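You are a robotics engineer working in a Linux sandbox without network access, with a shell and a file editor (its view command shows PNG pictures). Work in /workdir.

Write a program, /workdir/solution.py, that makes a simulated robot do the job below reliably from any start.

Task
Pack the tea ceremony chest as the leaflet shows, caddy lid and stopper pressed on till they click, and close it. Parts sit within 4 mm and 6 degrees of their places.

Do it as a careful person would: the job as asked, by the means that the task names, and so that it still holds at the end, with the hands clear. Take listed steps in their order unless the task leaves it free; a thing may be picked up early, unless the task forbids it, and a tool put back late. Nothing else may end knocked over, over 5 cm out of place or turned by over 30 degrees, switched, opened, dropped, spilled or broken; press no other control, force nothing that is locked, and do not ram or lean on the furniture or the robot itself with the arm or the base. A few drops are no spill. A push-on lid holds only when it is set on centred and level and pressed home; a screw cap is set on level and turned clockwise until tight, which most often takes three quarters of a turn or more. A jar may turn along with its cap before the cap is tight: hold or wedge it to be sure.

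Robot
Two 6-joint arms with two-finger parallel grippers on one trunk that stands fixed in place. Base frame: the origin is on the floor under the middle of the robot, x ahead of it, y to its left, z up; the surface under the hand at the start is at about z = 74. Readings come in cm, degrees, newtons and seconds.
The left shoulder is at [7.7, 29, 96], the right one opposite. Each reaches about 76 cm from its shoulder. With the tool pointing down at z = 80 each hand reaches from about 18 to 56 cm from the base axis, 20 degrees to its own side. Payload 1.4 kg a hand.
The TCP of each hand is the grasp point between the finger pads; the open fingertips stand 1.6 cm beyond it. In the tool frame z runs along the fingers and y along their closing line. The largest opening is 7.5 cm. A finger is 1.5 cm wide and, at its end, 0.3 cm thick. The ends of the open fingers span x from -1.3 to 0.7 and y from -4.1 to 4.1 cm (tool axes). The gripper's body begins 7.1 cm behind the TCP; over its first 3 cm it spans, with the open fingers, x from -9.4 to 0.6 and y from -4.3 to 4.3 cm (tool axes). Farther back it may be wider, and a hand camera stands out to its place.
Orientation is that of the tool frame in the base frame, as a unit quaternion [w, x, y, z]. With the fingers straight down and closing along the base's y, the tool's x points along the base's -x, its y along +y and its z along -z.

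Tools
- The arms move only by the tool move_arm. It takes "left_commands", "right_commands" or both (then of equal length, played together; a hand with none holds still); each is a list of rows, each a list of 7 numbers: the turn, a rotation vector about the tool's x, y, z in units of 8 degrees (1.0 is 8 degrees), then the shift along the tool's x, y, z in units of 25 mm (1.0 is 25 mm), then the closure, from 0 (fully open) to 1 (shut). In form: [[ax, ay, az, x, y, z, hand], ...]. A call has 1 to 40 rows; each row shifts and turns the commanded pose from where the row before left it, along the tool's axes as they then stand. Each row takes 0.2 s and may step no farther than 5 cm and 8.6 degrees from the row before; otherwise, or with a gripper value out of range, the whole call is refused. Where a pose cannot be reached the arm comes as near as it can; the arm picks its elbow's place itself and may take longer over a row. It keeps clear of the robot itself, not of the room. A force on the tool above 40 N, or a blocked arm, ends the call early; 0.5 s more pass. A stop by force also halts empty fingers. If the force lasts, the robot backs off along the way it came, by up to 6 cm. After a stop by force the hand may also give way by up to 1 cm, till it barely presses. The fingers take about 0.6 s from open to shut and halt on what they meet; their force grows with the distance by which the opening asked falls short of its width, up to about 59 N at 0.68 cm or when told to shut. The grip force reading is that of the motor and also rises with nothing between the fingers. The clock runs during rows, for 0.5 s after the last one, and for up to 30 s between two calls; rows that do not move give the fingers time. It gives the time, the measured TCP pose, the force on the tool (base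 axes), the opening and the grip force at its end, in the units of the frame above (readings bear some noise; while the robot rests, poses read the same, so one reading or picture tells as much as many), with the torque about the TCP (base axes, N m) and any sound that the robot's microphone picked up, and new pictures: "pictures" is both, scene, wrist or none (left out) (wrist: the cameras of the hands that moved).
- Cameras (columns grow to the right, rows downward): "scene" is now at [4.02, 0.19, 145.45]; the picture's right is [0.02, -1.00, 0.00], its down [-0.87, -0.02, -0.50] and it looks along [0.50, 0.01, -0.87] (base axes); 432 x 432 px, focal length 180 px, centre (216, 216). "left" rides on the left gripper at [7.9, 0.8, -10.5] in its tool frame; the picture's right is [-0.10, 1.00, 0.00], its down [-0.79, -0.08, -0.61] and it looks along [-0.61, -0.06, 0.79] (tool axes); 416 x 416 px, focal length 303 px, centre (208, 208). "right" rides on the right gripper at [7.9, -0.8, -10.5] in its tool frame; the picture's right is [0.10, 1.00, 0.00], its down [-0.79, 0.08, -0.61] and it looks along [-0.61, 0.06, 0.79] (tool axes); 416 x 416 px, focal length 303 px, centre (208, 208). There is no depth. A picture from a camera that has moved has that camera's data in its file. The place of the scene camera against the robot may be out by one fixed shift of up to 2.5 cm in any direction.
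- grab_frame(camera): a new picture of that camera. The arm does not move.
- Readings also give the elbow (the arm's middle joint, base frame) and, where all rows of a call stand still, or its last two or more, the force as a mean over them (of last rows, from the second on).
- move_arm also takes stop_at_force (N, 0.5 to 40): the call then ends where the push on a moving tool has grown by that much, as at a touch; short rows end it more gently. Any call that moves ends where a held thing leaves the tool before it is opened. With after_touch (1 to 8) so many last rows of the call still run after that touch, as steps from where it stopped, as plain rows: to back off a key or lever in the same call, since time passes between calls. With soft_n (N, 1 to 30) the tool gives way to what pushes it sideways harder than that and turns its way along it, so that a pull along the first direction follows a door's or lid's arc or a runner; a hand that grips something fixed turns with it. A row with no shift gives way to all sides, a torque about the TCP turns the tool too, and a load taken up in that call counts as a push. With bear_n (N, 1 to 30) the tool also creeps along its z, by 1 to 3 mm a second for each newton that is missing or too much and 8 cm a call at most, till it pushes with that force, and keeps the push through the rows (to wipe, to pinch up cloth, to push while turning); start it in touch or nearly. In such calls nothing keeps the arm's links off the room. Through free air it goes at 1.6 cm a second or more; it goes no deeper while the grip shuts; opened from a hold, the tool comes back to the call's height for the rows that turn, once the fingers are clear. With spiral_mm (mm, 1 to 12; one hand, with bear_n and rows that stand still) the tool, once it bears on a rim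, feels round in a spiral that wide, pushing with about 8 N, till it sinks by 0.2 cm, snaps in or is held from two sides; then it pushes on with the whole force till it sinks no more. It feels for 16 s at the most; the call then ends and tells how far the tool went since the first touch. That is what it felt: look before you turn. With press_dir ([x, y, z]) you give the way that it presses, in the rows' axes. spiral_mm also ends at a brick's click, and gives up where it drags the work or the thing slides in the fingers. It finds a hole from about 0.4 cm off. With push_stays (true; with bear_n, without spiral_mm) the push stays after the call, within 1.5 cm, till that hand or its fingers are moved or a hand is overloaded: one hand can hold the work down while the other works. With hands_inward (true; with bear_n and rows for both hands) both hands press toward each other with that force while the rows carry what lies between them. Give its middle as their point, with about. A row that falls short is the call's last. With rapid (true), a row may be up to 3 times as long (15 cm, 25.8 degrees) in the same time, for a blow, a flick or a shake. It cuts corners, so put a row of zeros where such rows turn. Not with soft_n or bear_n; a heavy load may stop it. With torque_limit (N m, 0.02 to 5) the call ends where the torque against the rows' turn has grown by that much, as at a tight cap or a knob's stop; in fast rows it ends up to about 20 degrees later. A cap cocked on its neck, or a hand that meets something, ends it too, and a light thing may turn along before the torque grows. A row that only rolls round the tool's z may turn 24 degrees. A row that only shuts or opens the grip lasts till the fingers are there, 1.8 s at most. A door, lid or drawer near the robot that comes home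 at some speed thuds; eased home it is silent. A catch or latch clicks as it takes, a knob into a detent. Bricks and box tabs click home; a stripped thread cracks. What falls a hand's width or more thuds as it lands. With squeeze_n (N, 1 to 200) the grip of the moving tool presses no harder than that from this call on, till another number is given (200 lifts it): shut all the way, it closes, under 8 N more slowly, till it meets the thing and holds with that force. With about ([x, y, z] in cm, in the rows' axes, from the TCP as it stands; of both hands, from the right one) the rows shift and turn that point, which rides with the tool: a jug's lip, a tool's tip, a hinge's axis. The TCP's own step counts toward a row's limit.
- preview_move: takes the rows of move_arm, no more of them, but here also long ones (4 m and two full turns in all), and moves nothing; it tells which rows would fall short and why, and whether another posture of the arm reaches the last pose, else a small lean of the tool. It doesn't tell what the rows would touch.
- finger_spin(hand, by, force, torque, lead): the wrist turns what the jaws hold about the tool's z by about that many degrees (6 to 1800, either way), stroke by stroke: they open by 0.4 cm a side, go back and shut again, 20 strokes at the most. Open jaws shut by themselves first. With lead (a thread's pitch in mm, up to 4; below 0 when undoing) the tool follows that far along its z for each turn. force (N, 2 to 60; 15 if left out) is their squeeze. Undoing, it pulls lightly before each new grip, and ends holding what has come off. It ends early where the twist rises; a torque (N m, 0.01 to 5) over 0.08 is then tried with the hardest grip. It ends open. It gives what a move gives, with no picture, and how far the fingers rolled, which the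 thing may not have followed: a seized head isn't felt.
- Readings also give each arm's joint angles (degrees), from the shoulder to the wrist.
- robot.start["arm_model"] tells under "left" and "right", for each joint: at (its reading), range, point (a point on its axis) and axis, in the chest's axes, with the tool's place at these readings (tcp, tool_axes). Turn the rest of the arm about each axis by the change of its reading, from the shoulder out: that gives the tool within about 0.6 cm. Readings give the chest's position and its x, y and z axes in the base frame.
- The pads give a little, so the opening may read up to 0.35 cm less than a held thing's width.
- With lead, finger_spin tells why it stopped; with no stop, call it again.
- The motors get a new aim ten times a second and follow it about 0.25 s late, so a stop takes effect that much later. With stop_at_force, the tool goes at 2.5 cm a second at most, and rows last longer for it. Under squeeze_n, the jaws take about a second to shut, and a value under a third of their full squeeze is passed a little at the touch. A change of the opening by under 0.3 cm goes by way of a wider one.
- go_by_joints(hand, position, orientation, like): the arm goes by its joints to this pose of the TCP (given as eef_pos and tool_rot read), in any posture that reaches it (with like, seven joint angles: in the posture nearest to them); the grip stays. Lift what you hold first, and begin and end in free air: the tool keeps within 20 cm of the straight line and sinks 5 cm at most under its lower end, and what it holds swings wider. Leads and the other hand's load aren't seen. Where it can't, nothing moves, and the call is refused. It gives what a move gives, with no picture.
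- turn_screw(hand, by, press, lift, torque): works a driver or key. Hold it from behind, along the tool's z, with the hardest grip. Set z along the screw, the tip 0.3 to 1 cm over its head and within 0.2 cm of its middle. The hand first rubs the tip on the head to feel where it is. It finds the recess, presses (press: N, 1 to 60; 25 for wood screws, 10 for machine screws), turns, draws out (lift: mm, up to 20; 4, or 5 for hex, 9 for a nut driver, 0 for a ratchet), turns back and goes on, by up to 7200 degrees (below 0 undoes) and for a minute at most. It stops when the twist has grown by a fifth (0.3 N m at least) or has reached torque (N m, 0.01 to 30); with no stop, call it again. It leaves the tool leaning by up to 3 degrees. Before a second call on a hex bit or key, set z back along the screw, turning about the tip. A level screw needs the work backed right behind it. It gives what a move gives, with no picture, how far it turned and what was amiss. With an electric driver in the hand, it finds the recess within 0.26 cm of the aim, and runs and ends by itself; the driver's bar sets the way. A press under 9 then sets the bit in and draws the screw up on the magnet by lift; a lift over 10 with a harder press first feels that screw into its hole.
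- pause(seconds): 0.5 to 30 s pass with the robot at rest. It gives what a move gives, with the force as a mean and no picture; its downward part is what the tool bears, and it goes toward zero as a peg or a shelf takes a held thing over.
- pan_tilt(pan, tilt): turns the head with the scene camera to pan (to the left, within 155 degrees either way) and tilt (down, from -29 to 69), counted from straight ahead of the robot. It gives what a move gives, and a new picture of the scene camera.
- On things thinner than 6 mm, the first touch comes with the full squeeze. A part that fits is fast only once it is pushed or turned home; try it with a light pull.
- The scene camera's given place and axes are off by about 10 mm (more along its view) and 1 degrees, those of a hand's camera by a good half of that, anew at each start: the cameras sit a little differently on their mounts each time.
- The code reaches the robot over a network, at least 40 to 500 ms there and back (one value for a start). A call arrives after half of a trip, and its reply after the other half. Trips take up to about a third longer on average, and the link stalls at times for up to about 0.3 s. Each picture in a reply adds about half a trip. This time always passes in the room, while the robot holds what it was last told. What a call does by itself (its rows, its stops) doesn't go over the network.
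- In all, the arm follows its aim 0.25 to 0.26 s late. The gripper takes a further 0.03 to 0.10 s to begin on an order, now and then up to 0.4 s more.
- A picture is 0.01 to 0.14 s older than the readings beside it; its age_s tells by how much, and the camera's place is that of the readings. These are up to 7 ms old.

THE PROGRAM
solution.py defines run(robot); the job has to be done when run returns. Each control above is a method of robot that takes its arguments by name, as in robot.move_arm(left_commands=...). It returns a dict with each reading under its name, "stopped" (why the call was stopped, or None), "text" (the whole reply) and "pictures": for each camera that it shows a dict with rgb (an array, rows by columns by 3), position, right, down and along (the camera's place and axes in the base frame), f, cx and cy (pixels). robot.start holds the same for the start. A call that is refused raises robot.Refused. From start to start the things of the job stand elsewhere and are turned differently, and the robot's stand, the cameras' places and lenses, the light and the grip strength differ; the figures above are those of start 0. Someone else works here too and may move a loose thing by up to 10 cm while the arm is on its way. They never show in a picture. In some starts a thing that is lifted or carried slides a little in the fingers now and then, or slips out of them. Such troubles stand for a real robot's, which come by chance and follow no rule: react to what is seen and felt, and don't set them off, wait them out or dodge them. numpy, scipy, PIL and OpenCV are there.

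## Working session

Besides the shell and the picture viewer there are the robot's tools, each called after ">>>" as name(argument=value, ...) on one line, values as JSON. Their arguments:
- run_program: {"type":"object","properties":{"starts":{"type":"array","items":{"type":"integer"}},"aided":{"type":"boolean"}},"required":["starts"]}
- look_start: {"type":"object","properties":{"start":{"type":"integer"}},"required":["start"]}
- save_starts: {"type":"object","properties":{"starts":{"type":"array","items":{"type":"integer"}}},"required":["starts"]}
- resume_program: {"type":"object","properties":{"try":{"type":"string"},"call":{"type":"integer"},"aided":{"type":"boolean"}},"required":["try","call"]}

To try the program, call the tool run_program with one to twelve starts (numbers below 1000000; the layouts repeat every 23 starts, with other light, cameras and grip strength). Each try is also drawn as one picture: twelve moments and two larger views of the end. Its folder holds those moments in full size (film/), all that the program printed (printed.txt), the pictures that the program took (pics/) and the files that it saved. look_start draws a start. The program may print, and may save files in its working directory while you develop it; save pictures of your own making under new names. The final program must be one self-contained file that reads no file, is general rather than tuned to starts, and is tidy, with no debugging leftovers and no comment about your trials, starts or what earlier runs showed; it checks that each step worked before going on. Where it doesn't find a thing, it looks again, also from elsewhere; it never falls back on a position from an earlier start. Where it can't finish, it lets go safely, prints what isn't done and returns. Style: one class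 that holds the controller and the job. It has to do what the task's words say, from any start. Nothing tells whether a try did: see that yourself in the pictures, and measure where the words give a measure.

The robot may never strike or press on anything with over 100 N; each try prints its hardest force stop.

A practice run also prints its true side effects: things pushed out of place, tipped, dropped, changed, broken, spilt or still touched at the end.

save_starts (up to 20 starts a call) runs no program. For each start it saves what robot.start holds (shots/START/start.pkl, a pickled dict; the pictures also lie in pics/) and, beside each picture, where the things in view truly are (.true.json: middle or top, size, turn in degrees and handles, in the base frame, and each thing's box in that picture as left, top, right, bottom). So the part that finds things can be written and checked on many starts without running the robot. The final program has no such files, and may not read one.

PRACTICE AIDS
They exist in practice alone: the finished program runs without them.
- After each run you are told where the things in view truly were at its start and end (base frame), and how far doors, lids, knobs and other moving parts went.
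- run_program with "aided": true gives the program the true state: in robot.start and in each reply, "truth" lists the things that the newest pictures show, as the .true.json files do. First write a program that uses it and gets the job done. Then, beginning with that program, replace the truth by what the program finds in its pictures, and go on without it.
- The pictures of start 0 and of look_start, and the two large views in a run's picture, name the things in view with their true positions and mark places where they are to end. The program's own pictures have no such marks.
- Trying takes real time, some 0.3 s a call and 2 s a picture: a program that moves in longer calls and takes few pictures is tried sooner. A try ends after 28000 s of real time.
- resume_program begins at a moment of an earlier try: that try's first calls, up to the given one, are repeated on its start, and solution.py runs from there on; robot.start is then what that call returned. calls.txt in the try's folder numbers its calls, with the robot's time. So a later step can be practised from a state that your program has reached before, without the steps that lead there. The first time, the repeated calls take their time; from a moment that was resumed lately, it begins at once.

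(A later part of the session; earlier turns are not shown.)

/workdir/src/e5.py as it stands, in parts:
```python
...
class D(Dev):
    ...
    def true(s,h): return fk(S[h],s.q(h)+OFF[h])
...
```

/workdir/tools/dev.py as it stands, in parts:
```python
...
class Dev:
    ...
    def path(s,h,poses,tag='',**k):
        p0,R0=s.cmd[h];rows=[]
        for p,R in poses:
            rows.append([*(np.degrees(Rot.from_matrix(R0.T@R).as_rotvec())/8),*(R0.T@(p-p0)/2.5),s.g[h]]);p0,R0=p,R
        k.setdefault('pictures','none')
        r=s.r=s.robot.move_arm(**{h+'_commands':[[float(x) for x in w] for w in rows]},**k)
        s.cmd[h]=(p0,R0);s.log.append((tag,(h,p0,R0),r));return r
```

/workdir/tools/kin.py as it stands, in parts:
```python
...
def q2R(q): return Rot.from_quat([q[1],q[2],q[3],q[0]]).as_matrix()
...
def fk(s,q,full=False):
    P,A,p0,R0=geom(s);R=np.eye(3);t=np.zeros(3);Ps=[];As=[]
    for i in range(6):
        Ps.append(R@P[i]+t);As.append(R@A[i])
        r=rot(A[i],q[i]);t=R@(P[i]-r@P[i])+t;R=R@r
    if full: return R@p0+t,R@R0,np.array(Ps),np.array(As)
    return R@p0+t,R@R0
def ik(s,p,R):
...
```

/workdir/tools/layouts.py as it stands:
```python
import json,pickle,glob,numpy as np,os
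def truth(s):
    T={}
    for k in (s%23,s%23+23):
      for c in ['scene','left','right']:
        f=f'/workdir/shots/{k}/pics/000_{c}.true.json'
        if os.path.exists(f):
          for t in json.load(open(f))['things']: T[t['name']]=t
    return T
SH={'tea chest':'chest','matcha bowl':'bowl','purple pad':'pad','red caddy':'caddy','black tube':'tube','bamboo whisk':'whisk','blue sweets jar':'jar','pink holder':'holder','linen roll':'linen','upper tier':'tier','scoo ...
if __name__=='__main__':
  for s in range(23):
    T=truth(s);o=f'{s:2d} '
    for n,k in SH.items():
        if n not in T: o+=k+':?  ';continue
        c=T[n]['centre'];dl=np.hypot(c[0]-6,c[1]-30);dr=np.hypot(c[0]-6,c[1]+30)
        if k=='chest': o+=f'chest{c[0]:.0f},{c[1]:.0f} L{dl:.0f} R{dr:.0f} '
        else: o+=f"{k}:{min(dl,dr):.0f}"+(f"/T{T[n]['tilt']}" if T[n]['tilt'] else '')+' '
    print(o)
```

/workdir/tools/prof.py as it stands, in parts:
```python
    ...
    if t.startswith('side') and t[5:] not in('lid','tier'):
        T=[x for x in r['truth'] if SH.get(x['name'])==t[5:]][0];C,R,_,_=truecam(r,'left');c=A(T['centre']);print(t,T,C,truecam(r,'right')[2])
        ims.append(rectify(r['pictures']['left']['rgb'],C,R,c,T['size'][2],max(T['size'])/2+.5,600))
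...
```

View /workdir/tmp/m.png

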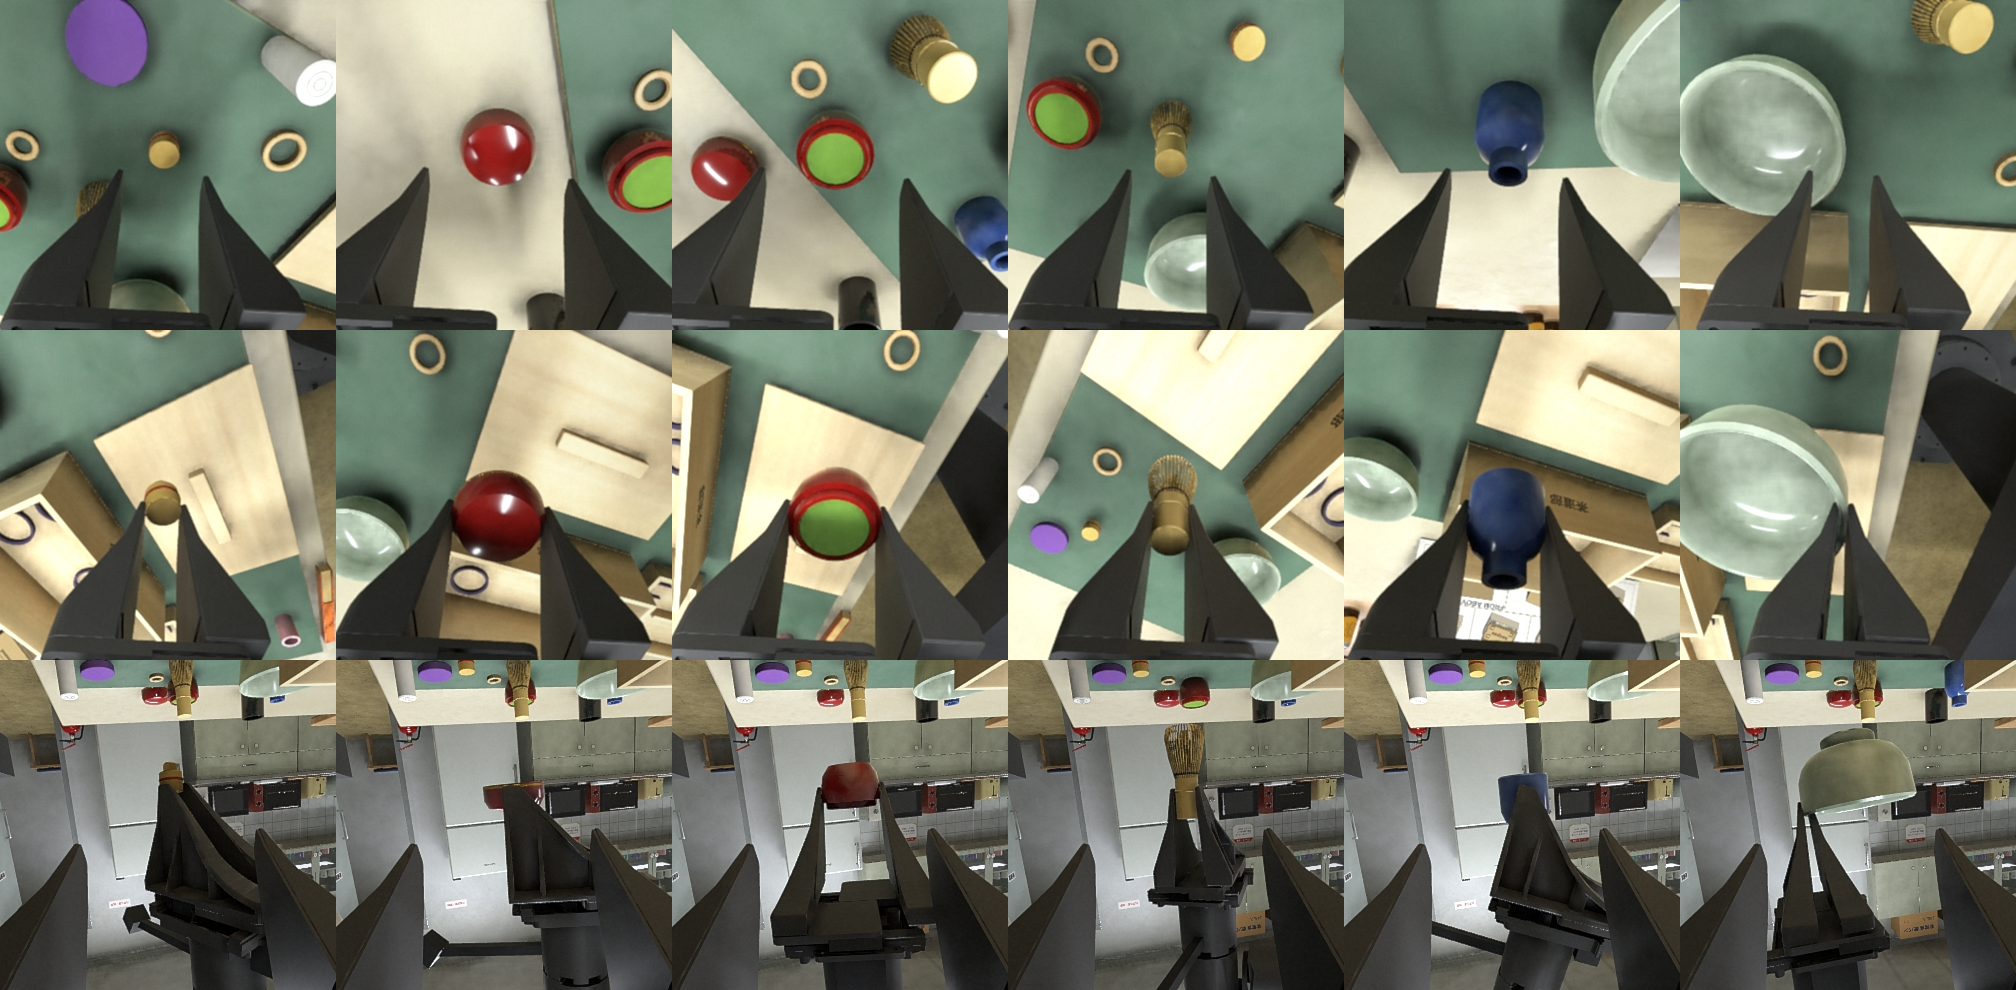

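```bash
cd /workdir; sed -i "s/,truecam(r,'right')\[2\])/)/" tools/prof.py; python tools/prof.py
```

```text
side stopper {'name': 'straw stopper', 'centre': [35.7, -8.3, 90.1], 'size': [1.8, 1.8, 2.2], 'yaw': -51.0, 'tilt': 7, 'foot_top_z': [88.8, 91.3]} [30.24 15.26 91.73]
side cap {'name': 'caddy lid', 'centre': [35.9, -7.8, 91.5], 'size': [4.7, 4.7, 2.0], 'yaw': 2.0, 'tilt': 0, 'foot_top_z': [90.5, 92.5]} [30.16 15.26 91.64]
side caddy {'name': 'red caddy', 'centre': [35.9, -8.1, 90.5], 'size': [4.6, 4.6, 3.2], 'yaw': -66.0, 'tilt': 0, 'foot_top_z': [88.9, 92.1]} [30.13 15.27 91.56]
side whisk {'name': 'bamboo whisk', 'centre': [36.0, -8.3, 89.5], 'size': [3.0, 3.0, 6.8], 'yaw': -61.0, 'tilt': 1, 'foot_top_z': [86.1, 92.9]} [30.11 15.27 91.51]
side jar {'name': 'blue sweets jar', 'centre': [35.9, -7.8, 92.1], 'size': [3.8, 3.8, 5.0], 'yaw': 102.0, 'tilt': 0, 'foot_top_z': [89.6, 94.6]} [30.1  15.26 91.48]
side bowl {'name': 'matcha bowl', 'centre': [35.9, -10.0, 89.2], 'size': [9.6, 9.6, 5.6], 'yaw': -81.0, 'tilt': 8, 'foot_top_z': [85.5, 92.9]} [30.1  15.25 91.46]
```

View /workdir/tmp/m.png

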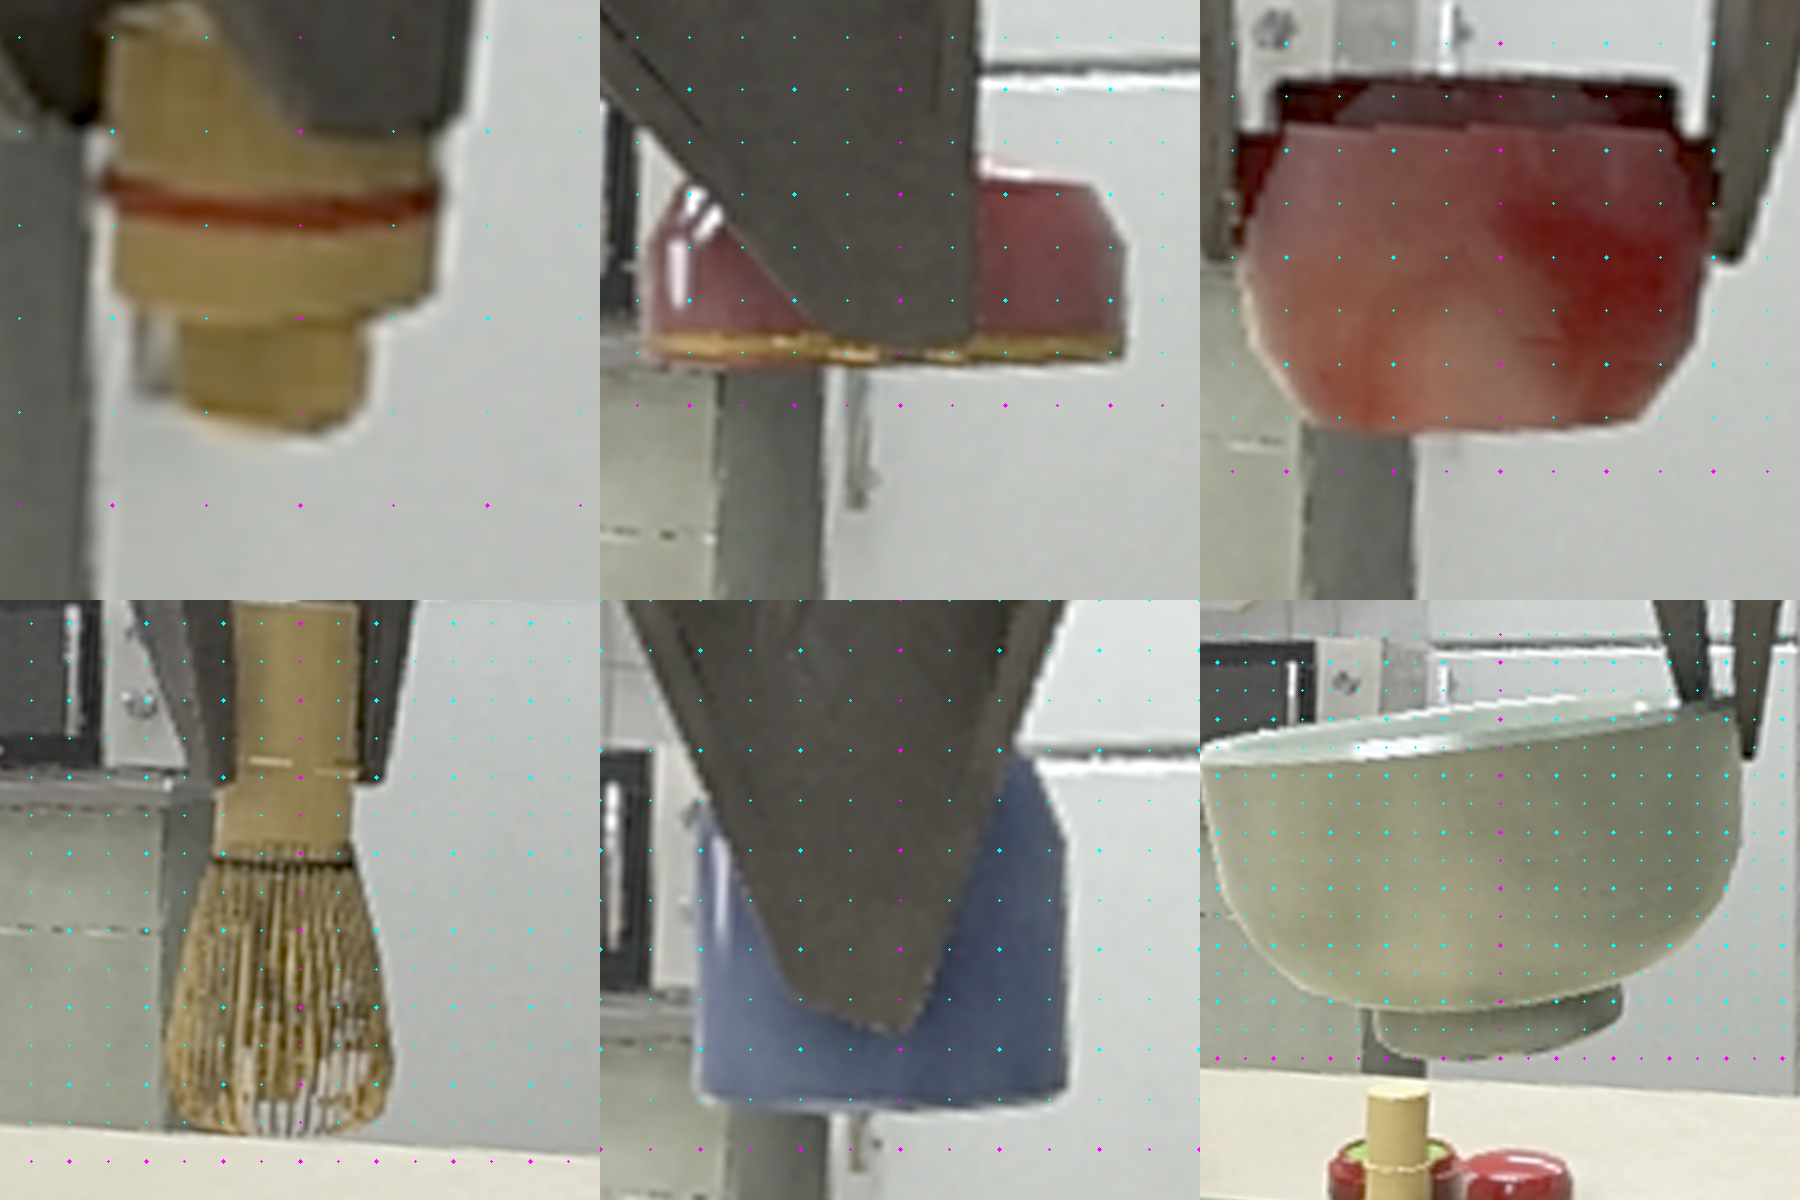

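```bash
cd /workdir; python - <<'E'
import pickle,cv2,numpy as np
l=pickle.load(open('runs/006_start2/log.pkl','rb'))
def im(i,l=l): return list(l[i][2]['pictures'].values())[0]['rgb'][:,:,::-1]
g=lambda a:(255*(a/255.)**.75).astype(np.uint8)
r1=np.hstack([cv2.resize(g(im(i)[60:240,118:298][::-1,::-1]),(360,360),interpolation=cv2.INTER_CUBIC) for i in (66,67,69,73,78)])
r2=np.hstack([cv2.resize(im(i)[0:260][::-1,::-1],(900,562),interpolation=cv2.INTER_CUBIC) for i in (77,79)])
l2=pickle.load(open('runs/010_start2/log.pkl','rb'))
k=[i for i,(t,c,r) in enumerate(l2) if t in('own tier','side tier','pre lid')]
r3=np.hstack([cv2.resize(im(i,l2)[0:300][::-1,::-1],(600,433),interpolation=cv2.INTER_CUBIC) for i in k])
cv2.imwrite('tmp/m.png',np.vstack([r1,r2,r3]))
import sys;sys.path.insert(0,'tools')
from layouts import *
for s in range(23):
    T=truth(s);print(s,[(SH[n],T[n]['yaw']) for n in T if SH.get(n) in('fan','case','tier','lid','chest')],[(SH[n],T[n]['centre'],T[n]['yaw'],T[n]['tilt']) for n in T if n in SH and np.hypot(T[n]['centre'][0]-6,abs(T[n]['centre'][1])-30)>63.5])
E
```

```text
0 [('chest', -90.0), ('tier', -90.0), ('case', 78.0), ('fan', -90.0), ('lid', -90.0)] []
1 [('chest', -90.0), ('tier', -90.0), ('case', -90.0), ('fan', -99.0), ('lid', -90.0)] [('pad', [73.3, -24.2, 74.4], -113.0, 0)]
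2 [('chest', -90.0), ('tier', -90.0), ('case', 74.0), ('fan', 85.0), ('lid', -90.0)] []
3 [('chest', -90.0), ('tier', -90.0), ('case', 83.0), ('fan', -91.0), ('lid', 90.0)] []
4 [('chest', -88.0), ('tier', -88.0), ('case', -88.0), ('fan', 96.0), ('lid', -88.0)] []
5 [('chest', -89.0), ('tier', -89.0), ('case', -89.0), ('fan', -89.0), ('lid', -89.0)] []
6 [('chest', -90.0), ('tier', -90.0), ('case', 85.0), ('fan', -80.0), ('lid', -90.0)] [('pad', [74.7, -43.2, 74.4], -30.0, 0)]
7 [('chest', -90.0), ('tier', -90.0), ('case', 70.0), ('fan', -90.0), ('lid', -90.0)] []
8 [('chest', -90.0), ('tier', 9.0), ('case', -90.0), ('fan', 90.0), ('lid', -90.0)] []
9 [('chest', -91.0), ('tier', 81.0), ('case', 81.0), ('fan', -91.0), ('lid', -91.0)] []
10 [('chest', -90.0), ('tier', -90.0), ('case', 84.0), ('fan', -78.0), ('lid', -90.0)] [('pad', [72.0, -14.5, 74.4], -63.0, 0)]
11 [('chest', -90.0), ('tier', -90.0), ('case', 99.0), ('fan', -100.0), ('lid', -90.0)] []
12 [('chest', -91.0), ('tier', -91.0), ('case', -98.0), ('fan', -91.0), ('lid', -91.0)] [('tube', [70.4, -50.3, 76.0], -99.0, 90)]
13 [('chest', -90.0), ('tier', -90.0), ('case', -95.0), ('fan', -103.0), ('lid', -90.0)] []
14 [('chest', -90.0), ('tier', -90.0), ('case', -90.0), ('fan', -107.0), ('lid', -90.0)] [('tube', [71.6, -43.6, 76.0], 91.0, 90)]
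15 [('chest', -90.0), ('tier', -90.0), ('case', -94.0), ('fan', -90.0), ('lid', -90.0)] [('whisk', [72.7, -26.3, 75.2], 98.0, 95)]
16 [('chest', -90.0), ('tier', -90.0), ('case', -90.0), ('fan', 121.0), ('lid', -90.0)] []
17 [('chest', -90.0), ('tier', -90.0), ('case', -90.0), ('fan', -90.0), ('lid', -90.0)] []
18 [('chest', -90.0), ('tier', -90.0), ('case', 88.0), ('fan', -91.0), ('lid', -90.0)] []
19 [('chest', -90.0), ('tier', -90.0), ('case', -90.0), ('fan', -90.0), ('lid', -90.0)] []
20 [('chest', -90.0), ('tier', -90.0), ('case', -85.0), ('fan', -93.0), ('lid', -90.0)] [('jar', [69.8, -30.4, 75.8], -96.0, 90)]
21 [('chest', -90.0), ('tier', -90.0), ('case', -90.0), ('fan', 106.0), ('lid', -90.0)] []
22 [('chest', -90.0), ('tier', -90.0), ('case', -90.0), ('fan', -75.0), ('lid', -90.0)] []
```

View /workdir/tmp/m.png

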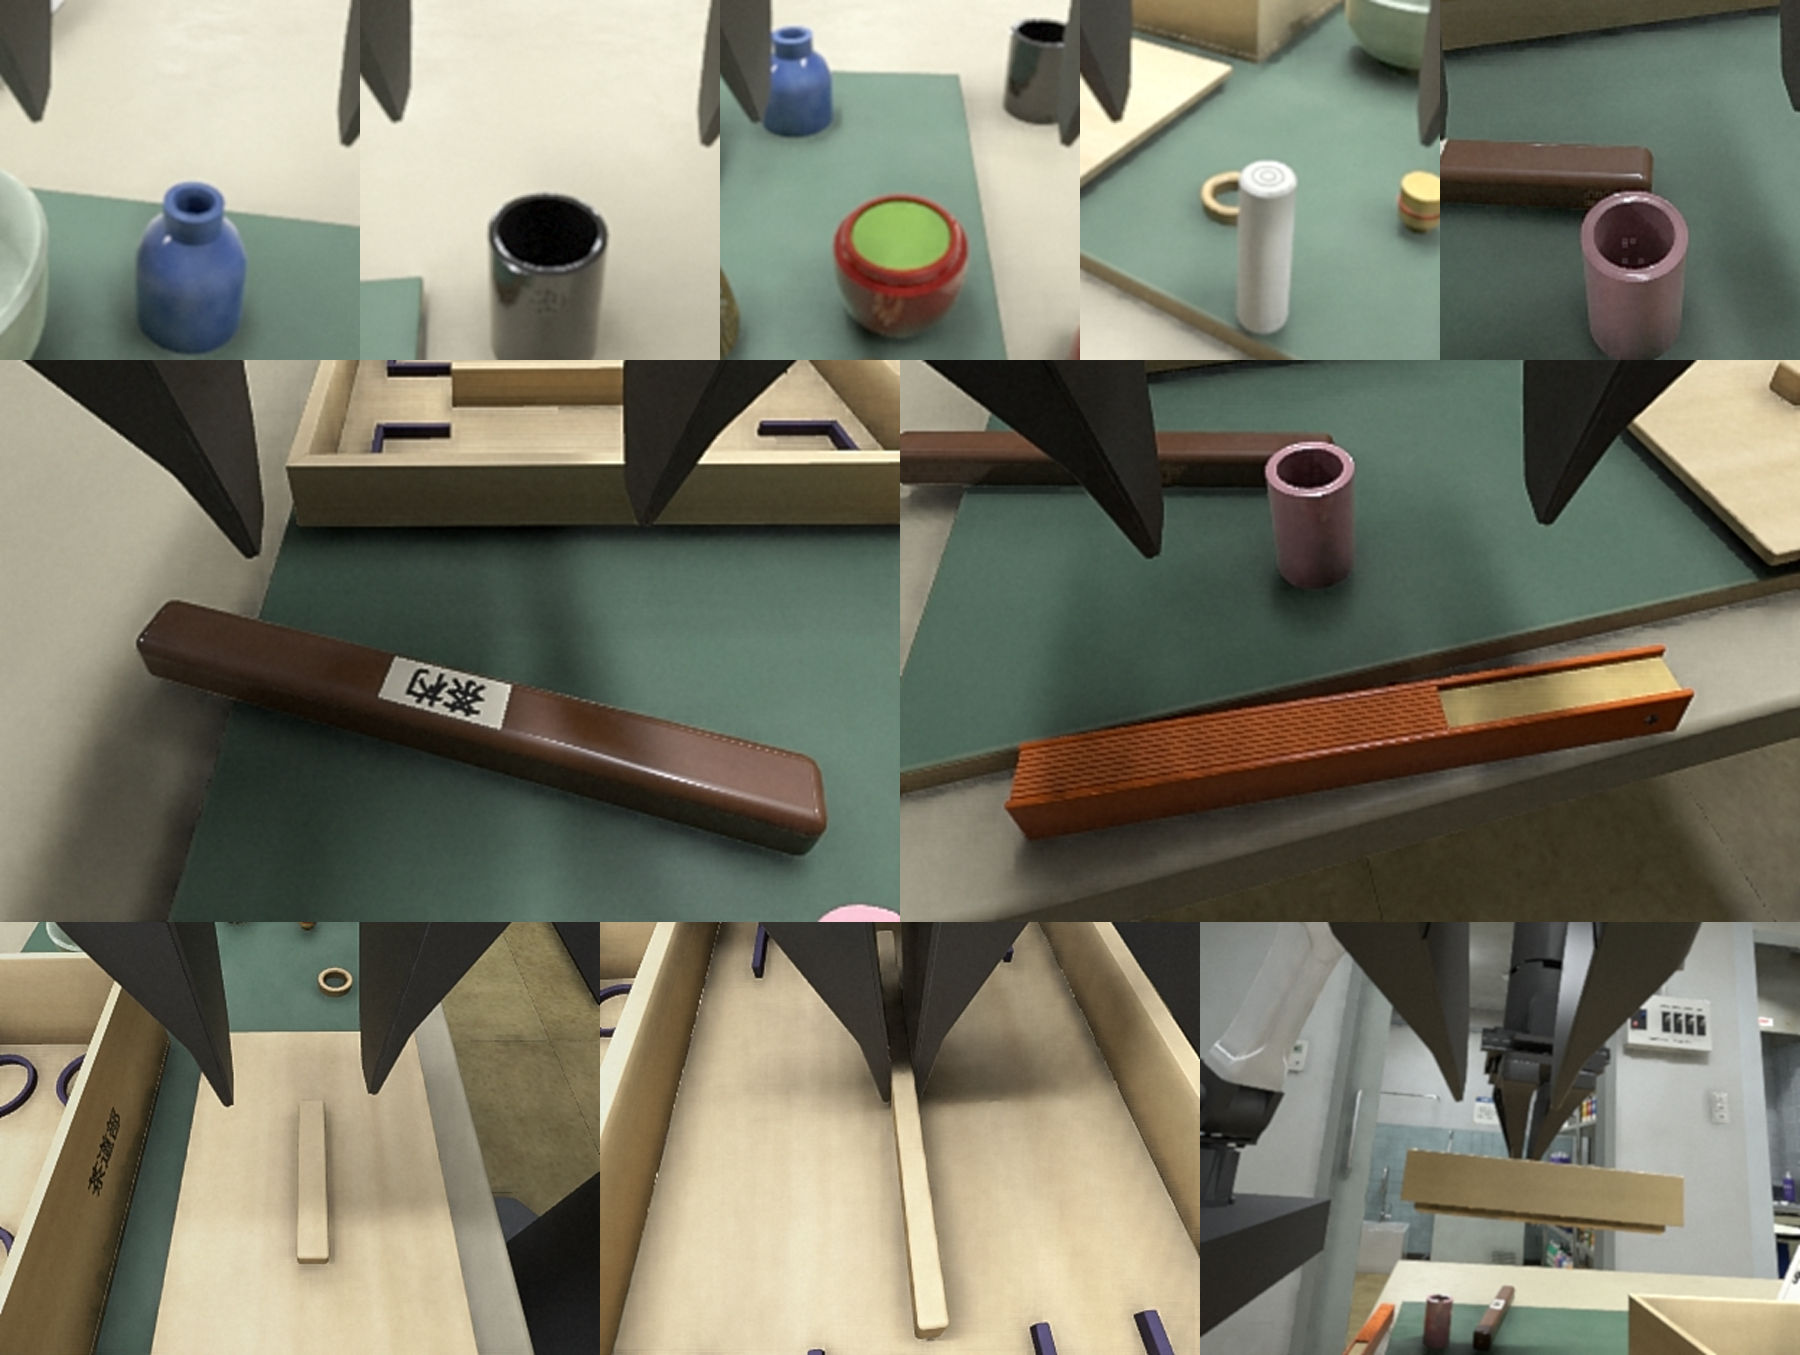

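```bash
cd /workdir; head -c 600 shots/1/pics/000_right.true.json; cat > tools/patch.py <<'E'
import json,cv2,numpy as np,sys
from layouts import SH
rows=[]
for n in ['bowl','pad','caddy','cap','tube','whisk','jar','holder','linen','stopper','case','fan']:
  for cams in (('left','right'),('scene',)):
    row=[]
    for s in range(40):
        for c in cams:
            im=cv2.imread(f'shots/{s}/pics/000_{c}.png')
            for t in json.load(open(f'shots/{s}/pics/000_{c}.true.json'))['things']:
                if SH.get(t['name'])==n:
                    b=t['box'];cx,cy=(b[0]+b[2])/2,(b[1]+b[3])/2;w=int(min(60,max(b[2]-b[0],b[3]-b[1])*1.4+4))
                    row.append(cv2.resize(cv2.getRectSubPix(im,(w,w),(cx,cy)),(56,56),interpolation=cv2.INTER_CUBIC))
    row=(row+[np.zeros((56,56,3),np.uint8)]*40)[:34];rows.append(np.hstack(row))
cv2.imwrite('tmp/m.png',np.vstack(rows))
E
python tools/patch.py
```

```text
{"time_s": 0.0, "things": [{"name": "tea chest", "centre": [53.0, 2.0, 79.3], "size": [22.2, 15.0, 8.6], "yaw": -90.0, "tilt": 0, "foot_top_z": [75.0, 83.6], "box": [367, 228, 416, 326]}, {"name": "matcha bowl", "centre": [54.5, -22.0, 77.8], "size": [9.6, 9.6, 5.6], "yaw": 12.0, "tilt": 0, "foot_top_z": [75.0, 80.6], "box": [319, 247, 355, 283]}, {"name": "purple pad", "centre": [73.3, -24.2, 74.4], "size": [4.2, 4.2, 0.9], "yaw": -113.0, "tilt": 0, "foot_top_z": [74.0, 74.9]}, {"name": "red caddy", "centre": [38.5, -16.0, 76.6], "size": [4.6, 4.6, 3.2], "yaw": 174.0, "tilt": 0, "foot_top_z":Traceback (most recent call last):
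  File "/workdir/tools/patch.py", line 12, in <module>
    b=t['box'];cx,cy=(b[0]+b[2])/2,(b[1]+b[3])/2;w=int(min(60,max(b[2]-b[0],b[3]-b[1])*1.4+4))
      ~^^^^^^^
KeyError: 'box'
```

View /workdir/tmp/m.png

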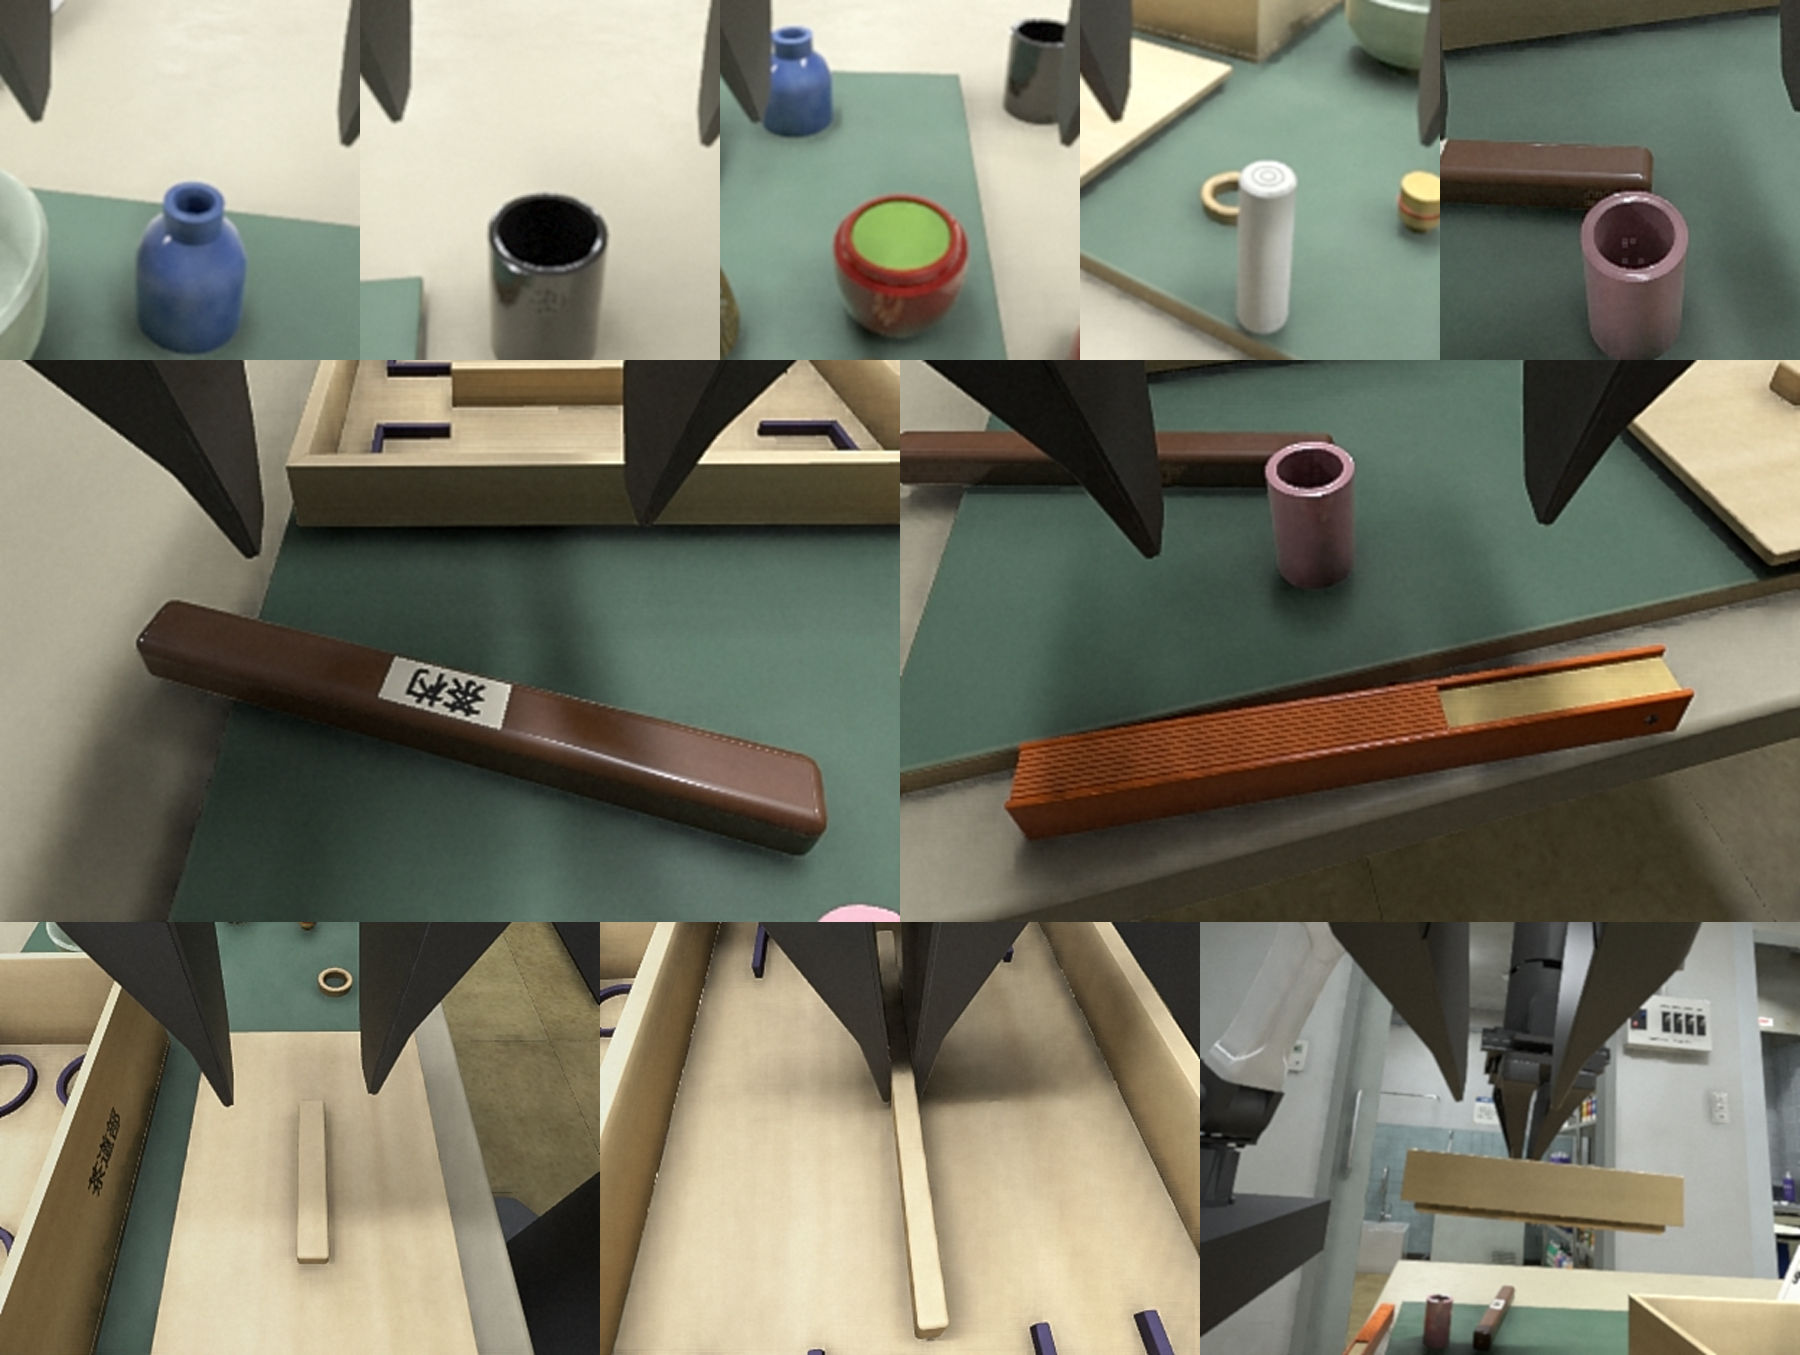

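```bash
cd /workdir; rm tmp/m.png; sed -i "s/==n:/==n and 'box' in t:/; s/(56,56)/(44,44)/; s/(56,56,3)/(44,44,3)/" tools/patch.py; python tools/patch.py
```

```text
(no output)
```

View /workdir/tmp/m.png

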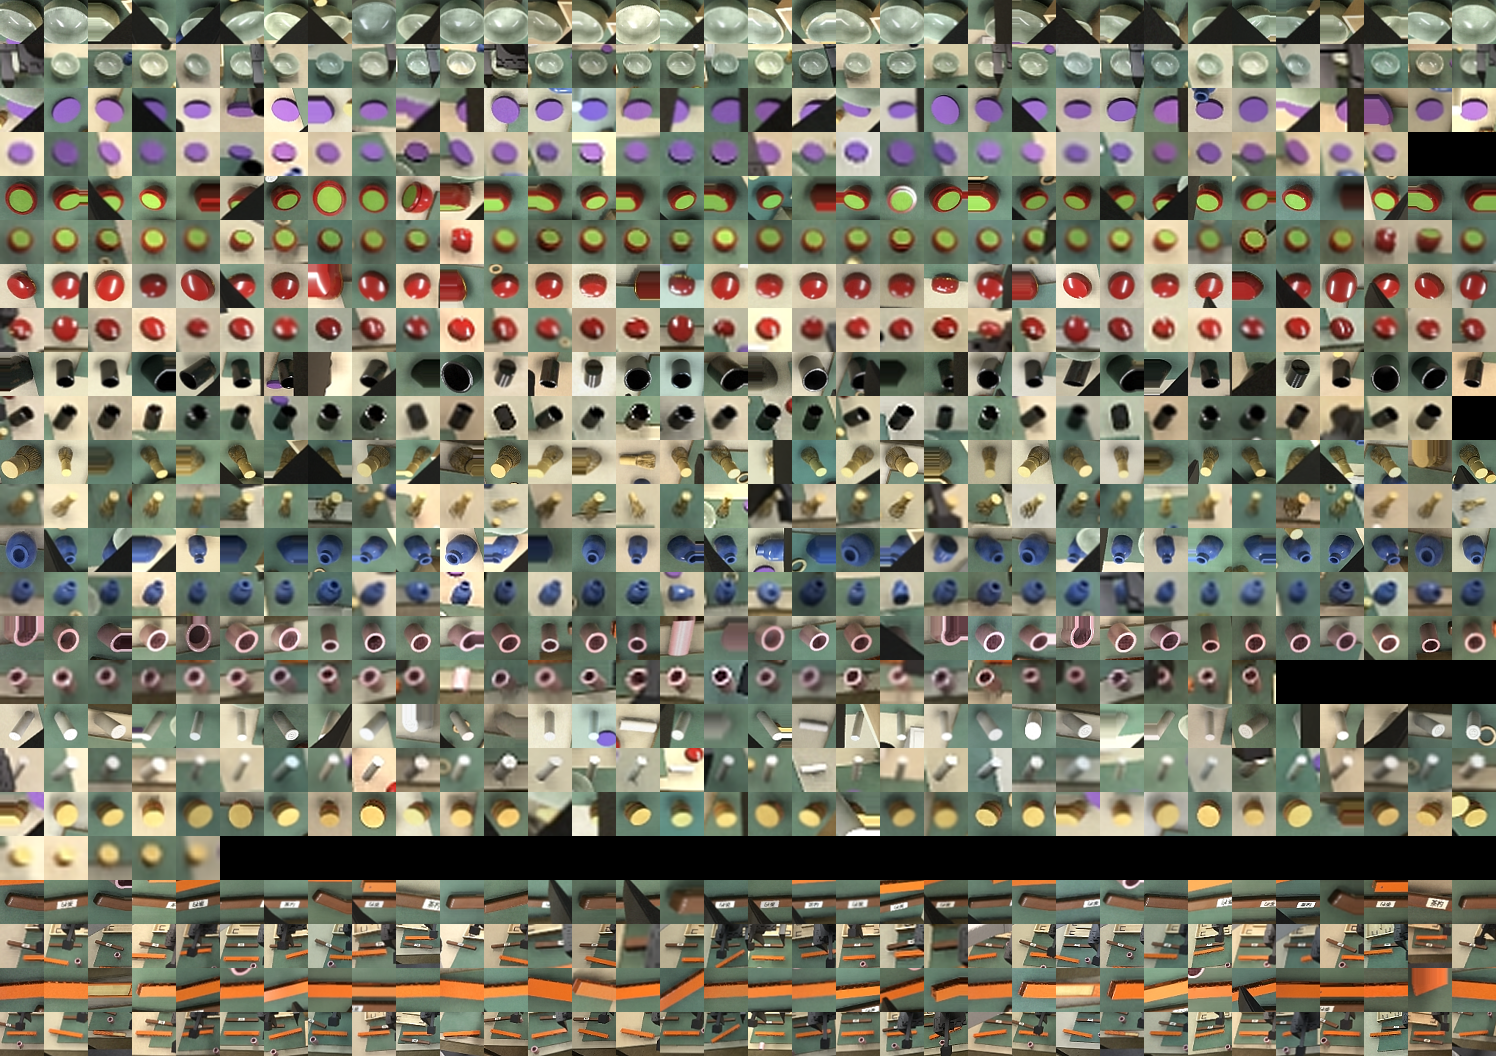

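```bash
cd /workdir; cat > tools/stiff.py <<'E'
from kin import *
import pickle
S={'left':1,'right':-1}
for f in ('006_start2','008_start7','010_start2','007_start4'):
  l=pickle.load(open(f'runs/{f}/log.pkl','rb'))
  for hh in S:
    X=[];Y=[];Q=[];D=[];qp=None;G=[]
    for t,c,r in l:
        if c is None or c[0]!=hh or any('out of reach' in k for k in r) or r['stopped']: continue
        h=hh;p=np.array(r[h+'_eef_pos']);Rt=q2R(r[h+'_tool_rot']);q=ik(S[h],p,Rt);qc=ik(S[h],c[1],c[2])
        if q is None or qc is None or np.abs(q-qc).max()>3: continue
        _,_,P,A=fk(S[h],q,True);tau=np.cross(A,(p-P)/100)@r[h+'_wrist_force']+A@r[h+'_moment']
        X.append(np.radians(q-qc));Y.append(tau)
    X=np.array(X);Y=np.array(Y)
    if len(X)<10: continue
    print(f,hh,len(X));o=np.array([[*np.polyfit(X[:,j],Y[:,j],1),np.corrcoef(X[:,j],Y[:,j])[0,1],*np.degrees(np.percentile(X[:,j],[10,90]))] for j in range(6)]).T;print(o)
E
python tools/stiff.py; cat src/e3.py | head -40; python -c "
import pickle
l=pickle.load(open('runs/010_start2/log.pkl','rb'));print(l[5][2]['text'][:900]);print(l[5][2]['right_eef_pos'],l[5][2]['right_tool_rot']);print([k for k in l[0][2]]);print({k:v for k,v in l[0][2]['pictures']['left'].items() if k!='rgb'})"
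```

```text
006_start2 left 39
[[ 23.61 -18.55  73.02 -36.59  -0.     1.83]
 [  0.03   0.1    0.08   0.02  -0.    -0.01]
 [  0.4   -0.55   0.73  -0.42  -0.     0.13]
 [ -0.38  -0.91  -0.72  -0.65  -0.71  -0.34]
 [  0.26   0.83   0.85   0.62   0.64   0.79]]
006_start2 right 42
[[ 27.2  -17.98  84.42 -35.41   0.65   8.47]
 [ -0.03   0.05  -0.23  -0.11   0.01  -0.01]
 [  0.29  -0.61   0.77  -0.41   0.05   0.49]
 [ -0.23  -1.03  -0.48  -0.83  -0.47  -0.44]
 [  0.2    0.88   0.91   0.55   0.59   0.64]]
008_start7 right 68
[[ 35.35 -11.46  91.7  -36.91  -4.33   7.8 ]
 [ -0.04   0.22   0.28   0.2   -0.    -0.02]
 [  0.56  -0.3    0.8   -0.4   -0.3    0.84]
 [ -0.24  -0.54  -0.91  -0.34  -0.4   -0.31]
 [  0.34   1.39   0.59   1.02   0.52   0.68]]
010_start2 left 28
[[23.81 -7.14 32.57 10.11  4.68  7.53]
 [-0.41  0.12  0.27  0.18 -0.01  0.04]
 [ 0.57 -0.19  0.38  0.14  0.33  0.3 ]
 [ 0.19 -0.85 -0.96 -0.35 -0.51 -0.39]
 [ 1.11  1.41  1.41  1.82  1.    0.75]]
010_start2 right 85
[[ 20.82  20.39  61.31 -16.85   6.46   7.14]
 [  0.01  -0.02   0.35   0.28   0.     0.  ]
 [  0.23   0.39   0.6   -0.29   0.4    0.49]
 [ -0.19  -0.92  -0.98  -0.5   -0.55  -0.5 ]
 [  0.18   1.38   0.82   1.6    0.51   0.41]]
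import time
def run(robot):
    d=Dev(robot);rng=np.random.default_rng(1);t0=time.time()
    h='right';p=np.array([48,-14,88.]);R=toolR(20,25)
    d.go('left',[28,45,100],DOWN,quiet=True)
    d.go(h,p,R,quiet=True,tag='A')
    for t in (1,2,5):
        d.r=robot.pause(seconds=t);d.log.append(('A',(h,p,R),d.r))
    d.go(h,p,R,quiet=True,tag='A',hold=5)
    for ax in range(3):
        for st in [.25]*5+[-.25]*8:
            p=p+st*np.eye(3)[ax];d.go(h,p,R,quiet=True,tag='B%d'%ax)
    print(time.time()-t0,d.r['clock']);t0=time.time()
    for per,n in ((1,10),(2,8),(1,20)):
      for k in range(4):
        p=np.array([48,-14,88.])+rng.uniform(-2,2,3)+[0,0,2];d.go(h,p,R,quiet=True,tag='C0')
        q=ik(-1,p,R);a=np.array([.6,1.2,-1.2,1.2,1.2,1.0])*(1.5 if per==1 else 1)
        d.path(h,[fk(-1,q+a*(1-i/n)*(-1)**i) for i in range(n+1) for _ in range(per)],tag='C%d_%d'%(per,n))
    print(time.time()-t0,d.r['clock']);t0=time.time()
    for k in range(3): d.grab('right')
    print(time.time()-t0,d.r['clock']);t0=time.time()
    a=np.random.rand(600,600)
    for k in range(100): np.sin(a).sum()
    print('cpu',time.time()-t0)
    d.save()
clock: 9.7
left_eef_pos: [32.38, 3.69, 94.84]
left_tool_rot: [0.438, 0.516, 0.656, -0.332]
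left_wrist_force: [-0.7, 0.6, 2.7]
left_moment: [0.06, 0.05, 0.06]
left_grip_width: 7.5
left_finger_force: 0.1
left_joint angles: [30.0, -7.8, 0.0, 142.1, -12.8, 49.2, -22.8]
left_elbow: [4.59, 30.81, 122.2]
right_eef_pos: [35.75, -22.46, 81.85]
right_tool_rot: [-0.002, -0.189, 0.982, 0.005]
right_wrist_force: [0.7, 1.2, -0.8]
right_moment: [-0.04, -0.01, -0.09]
right_grip_width: 4.0
right_finger_force: 0.0
right_joint angles: [14.9, 26.9, 0.0, 109.7, 43.6, 89.4, -6.9]
right_elbow: [19.5, -26.4, 119.5]
right joints allow a turn about the tool's z of: [130.0, -110.0]
chest position: [0.0, -0.01, 96.0]
chest axes: [[1.0, 0.0, 0.0], [0.0, 1.0, 0.0], [0.0, 0.0, 1.0]]
head pan, tilt: [0.1, 53.8]
[35.75, -22.46, 81.85] [-0.002, -0.189, 0.982, 0.005]
['stopped', 'text', 'clock', 'left_eef_pos', 'left_tool_rot', 'left_wrist_force', 'left_moment', 'left_grip_width', 'left_finger_force', 'left_joint angles', 'left_elbow', 'right_eef_pos', 'right_tool_rot', 'right_wrist_force', 'right_moment', 'right_grip_width', 'right_finger_force', 'right_joint angles', 'right_elbow', 'chest position', 'chest axes', 'head pan, tilt', 'truth', 'pictures', 'arm_model']
{'position': array([ 18.45,   7.  , 109.75]), 'right': array([ 0.102 ,  0.9946, -0.0189]), 'down': array([ 0.7881, -0.0692,  0.6116]), 'along': array([ 0.6069, -0.0773, -0.791 ]), 'f': 302.9, 'cx': 208.0, 'cy': 208.0, 'age_s': 0.029}Traceback (most recent call last):
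  File "/workdir/tools/stiff.py", line 5, in <module>
    l=pickle.load(open(f'runs/{f}/log.pkl','rb'))
                  ~~~~^^^^^^^^^^^^^^^^^^^^^^^^^^
FileNotFoundError: [Errno 2] No such file or directory: 'runs/007_start4/log.pkl'
```

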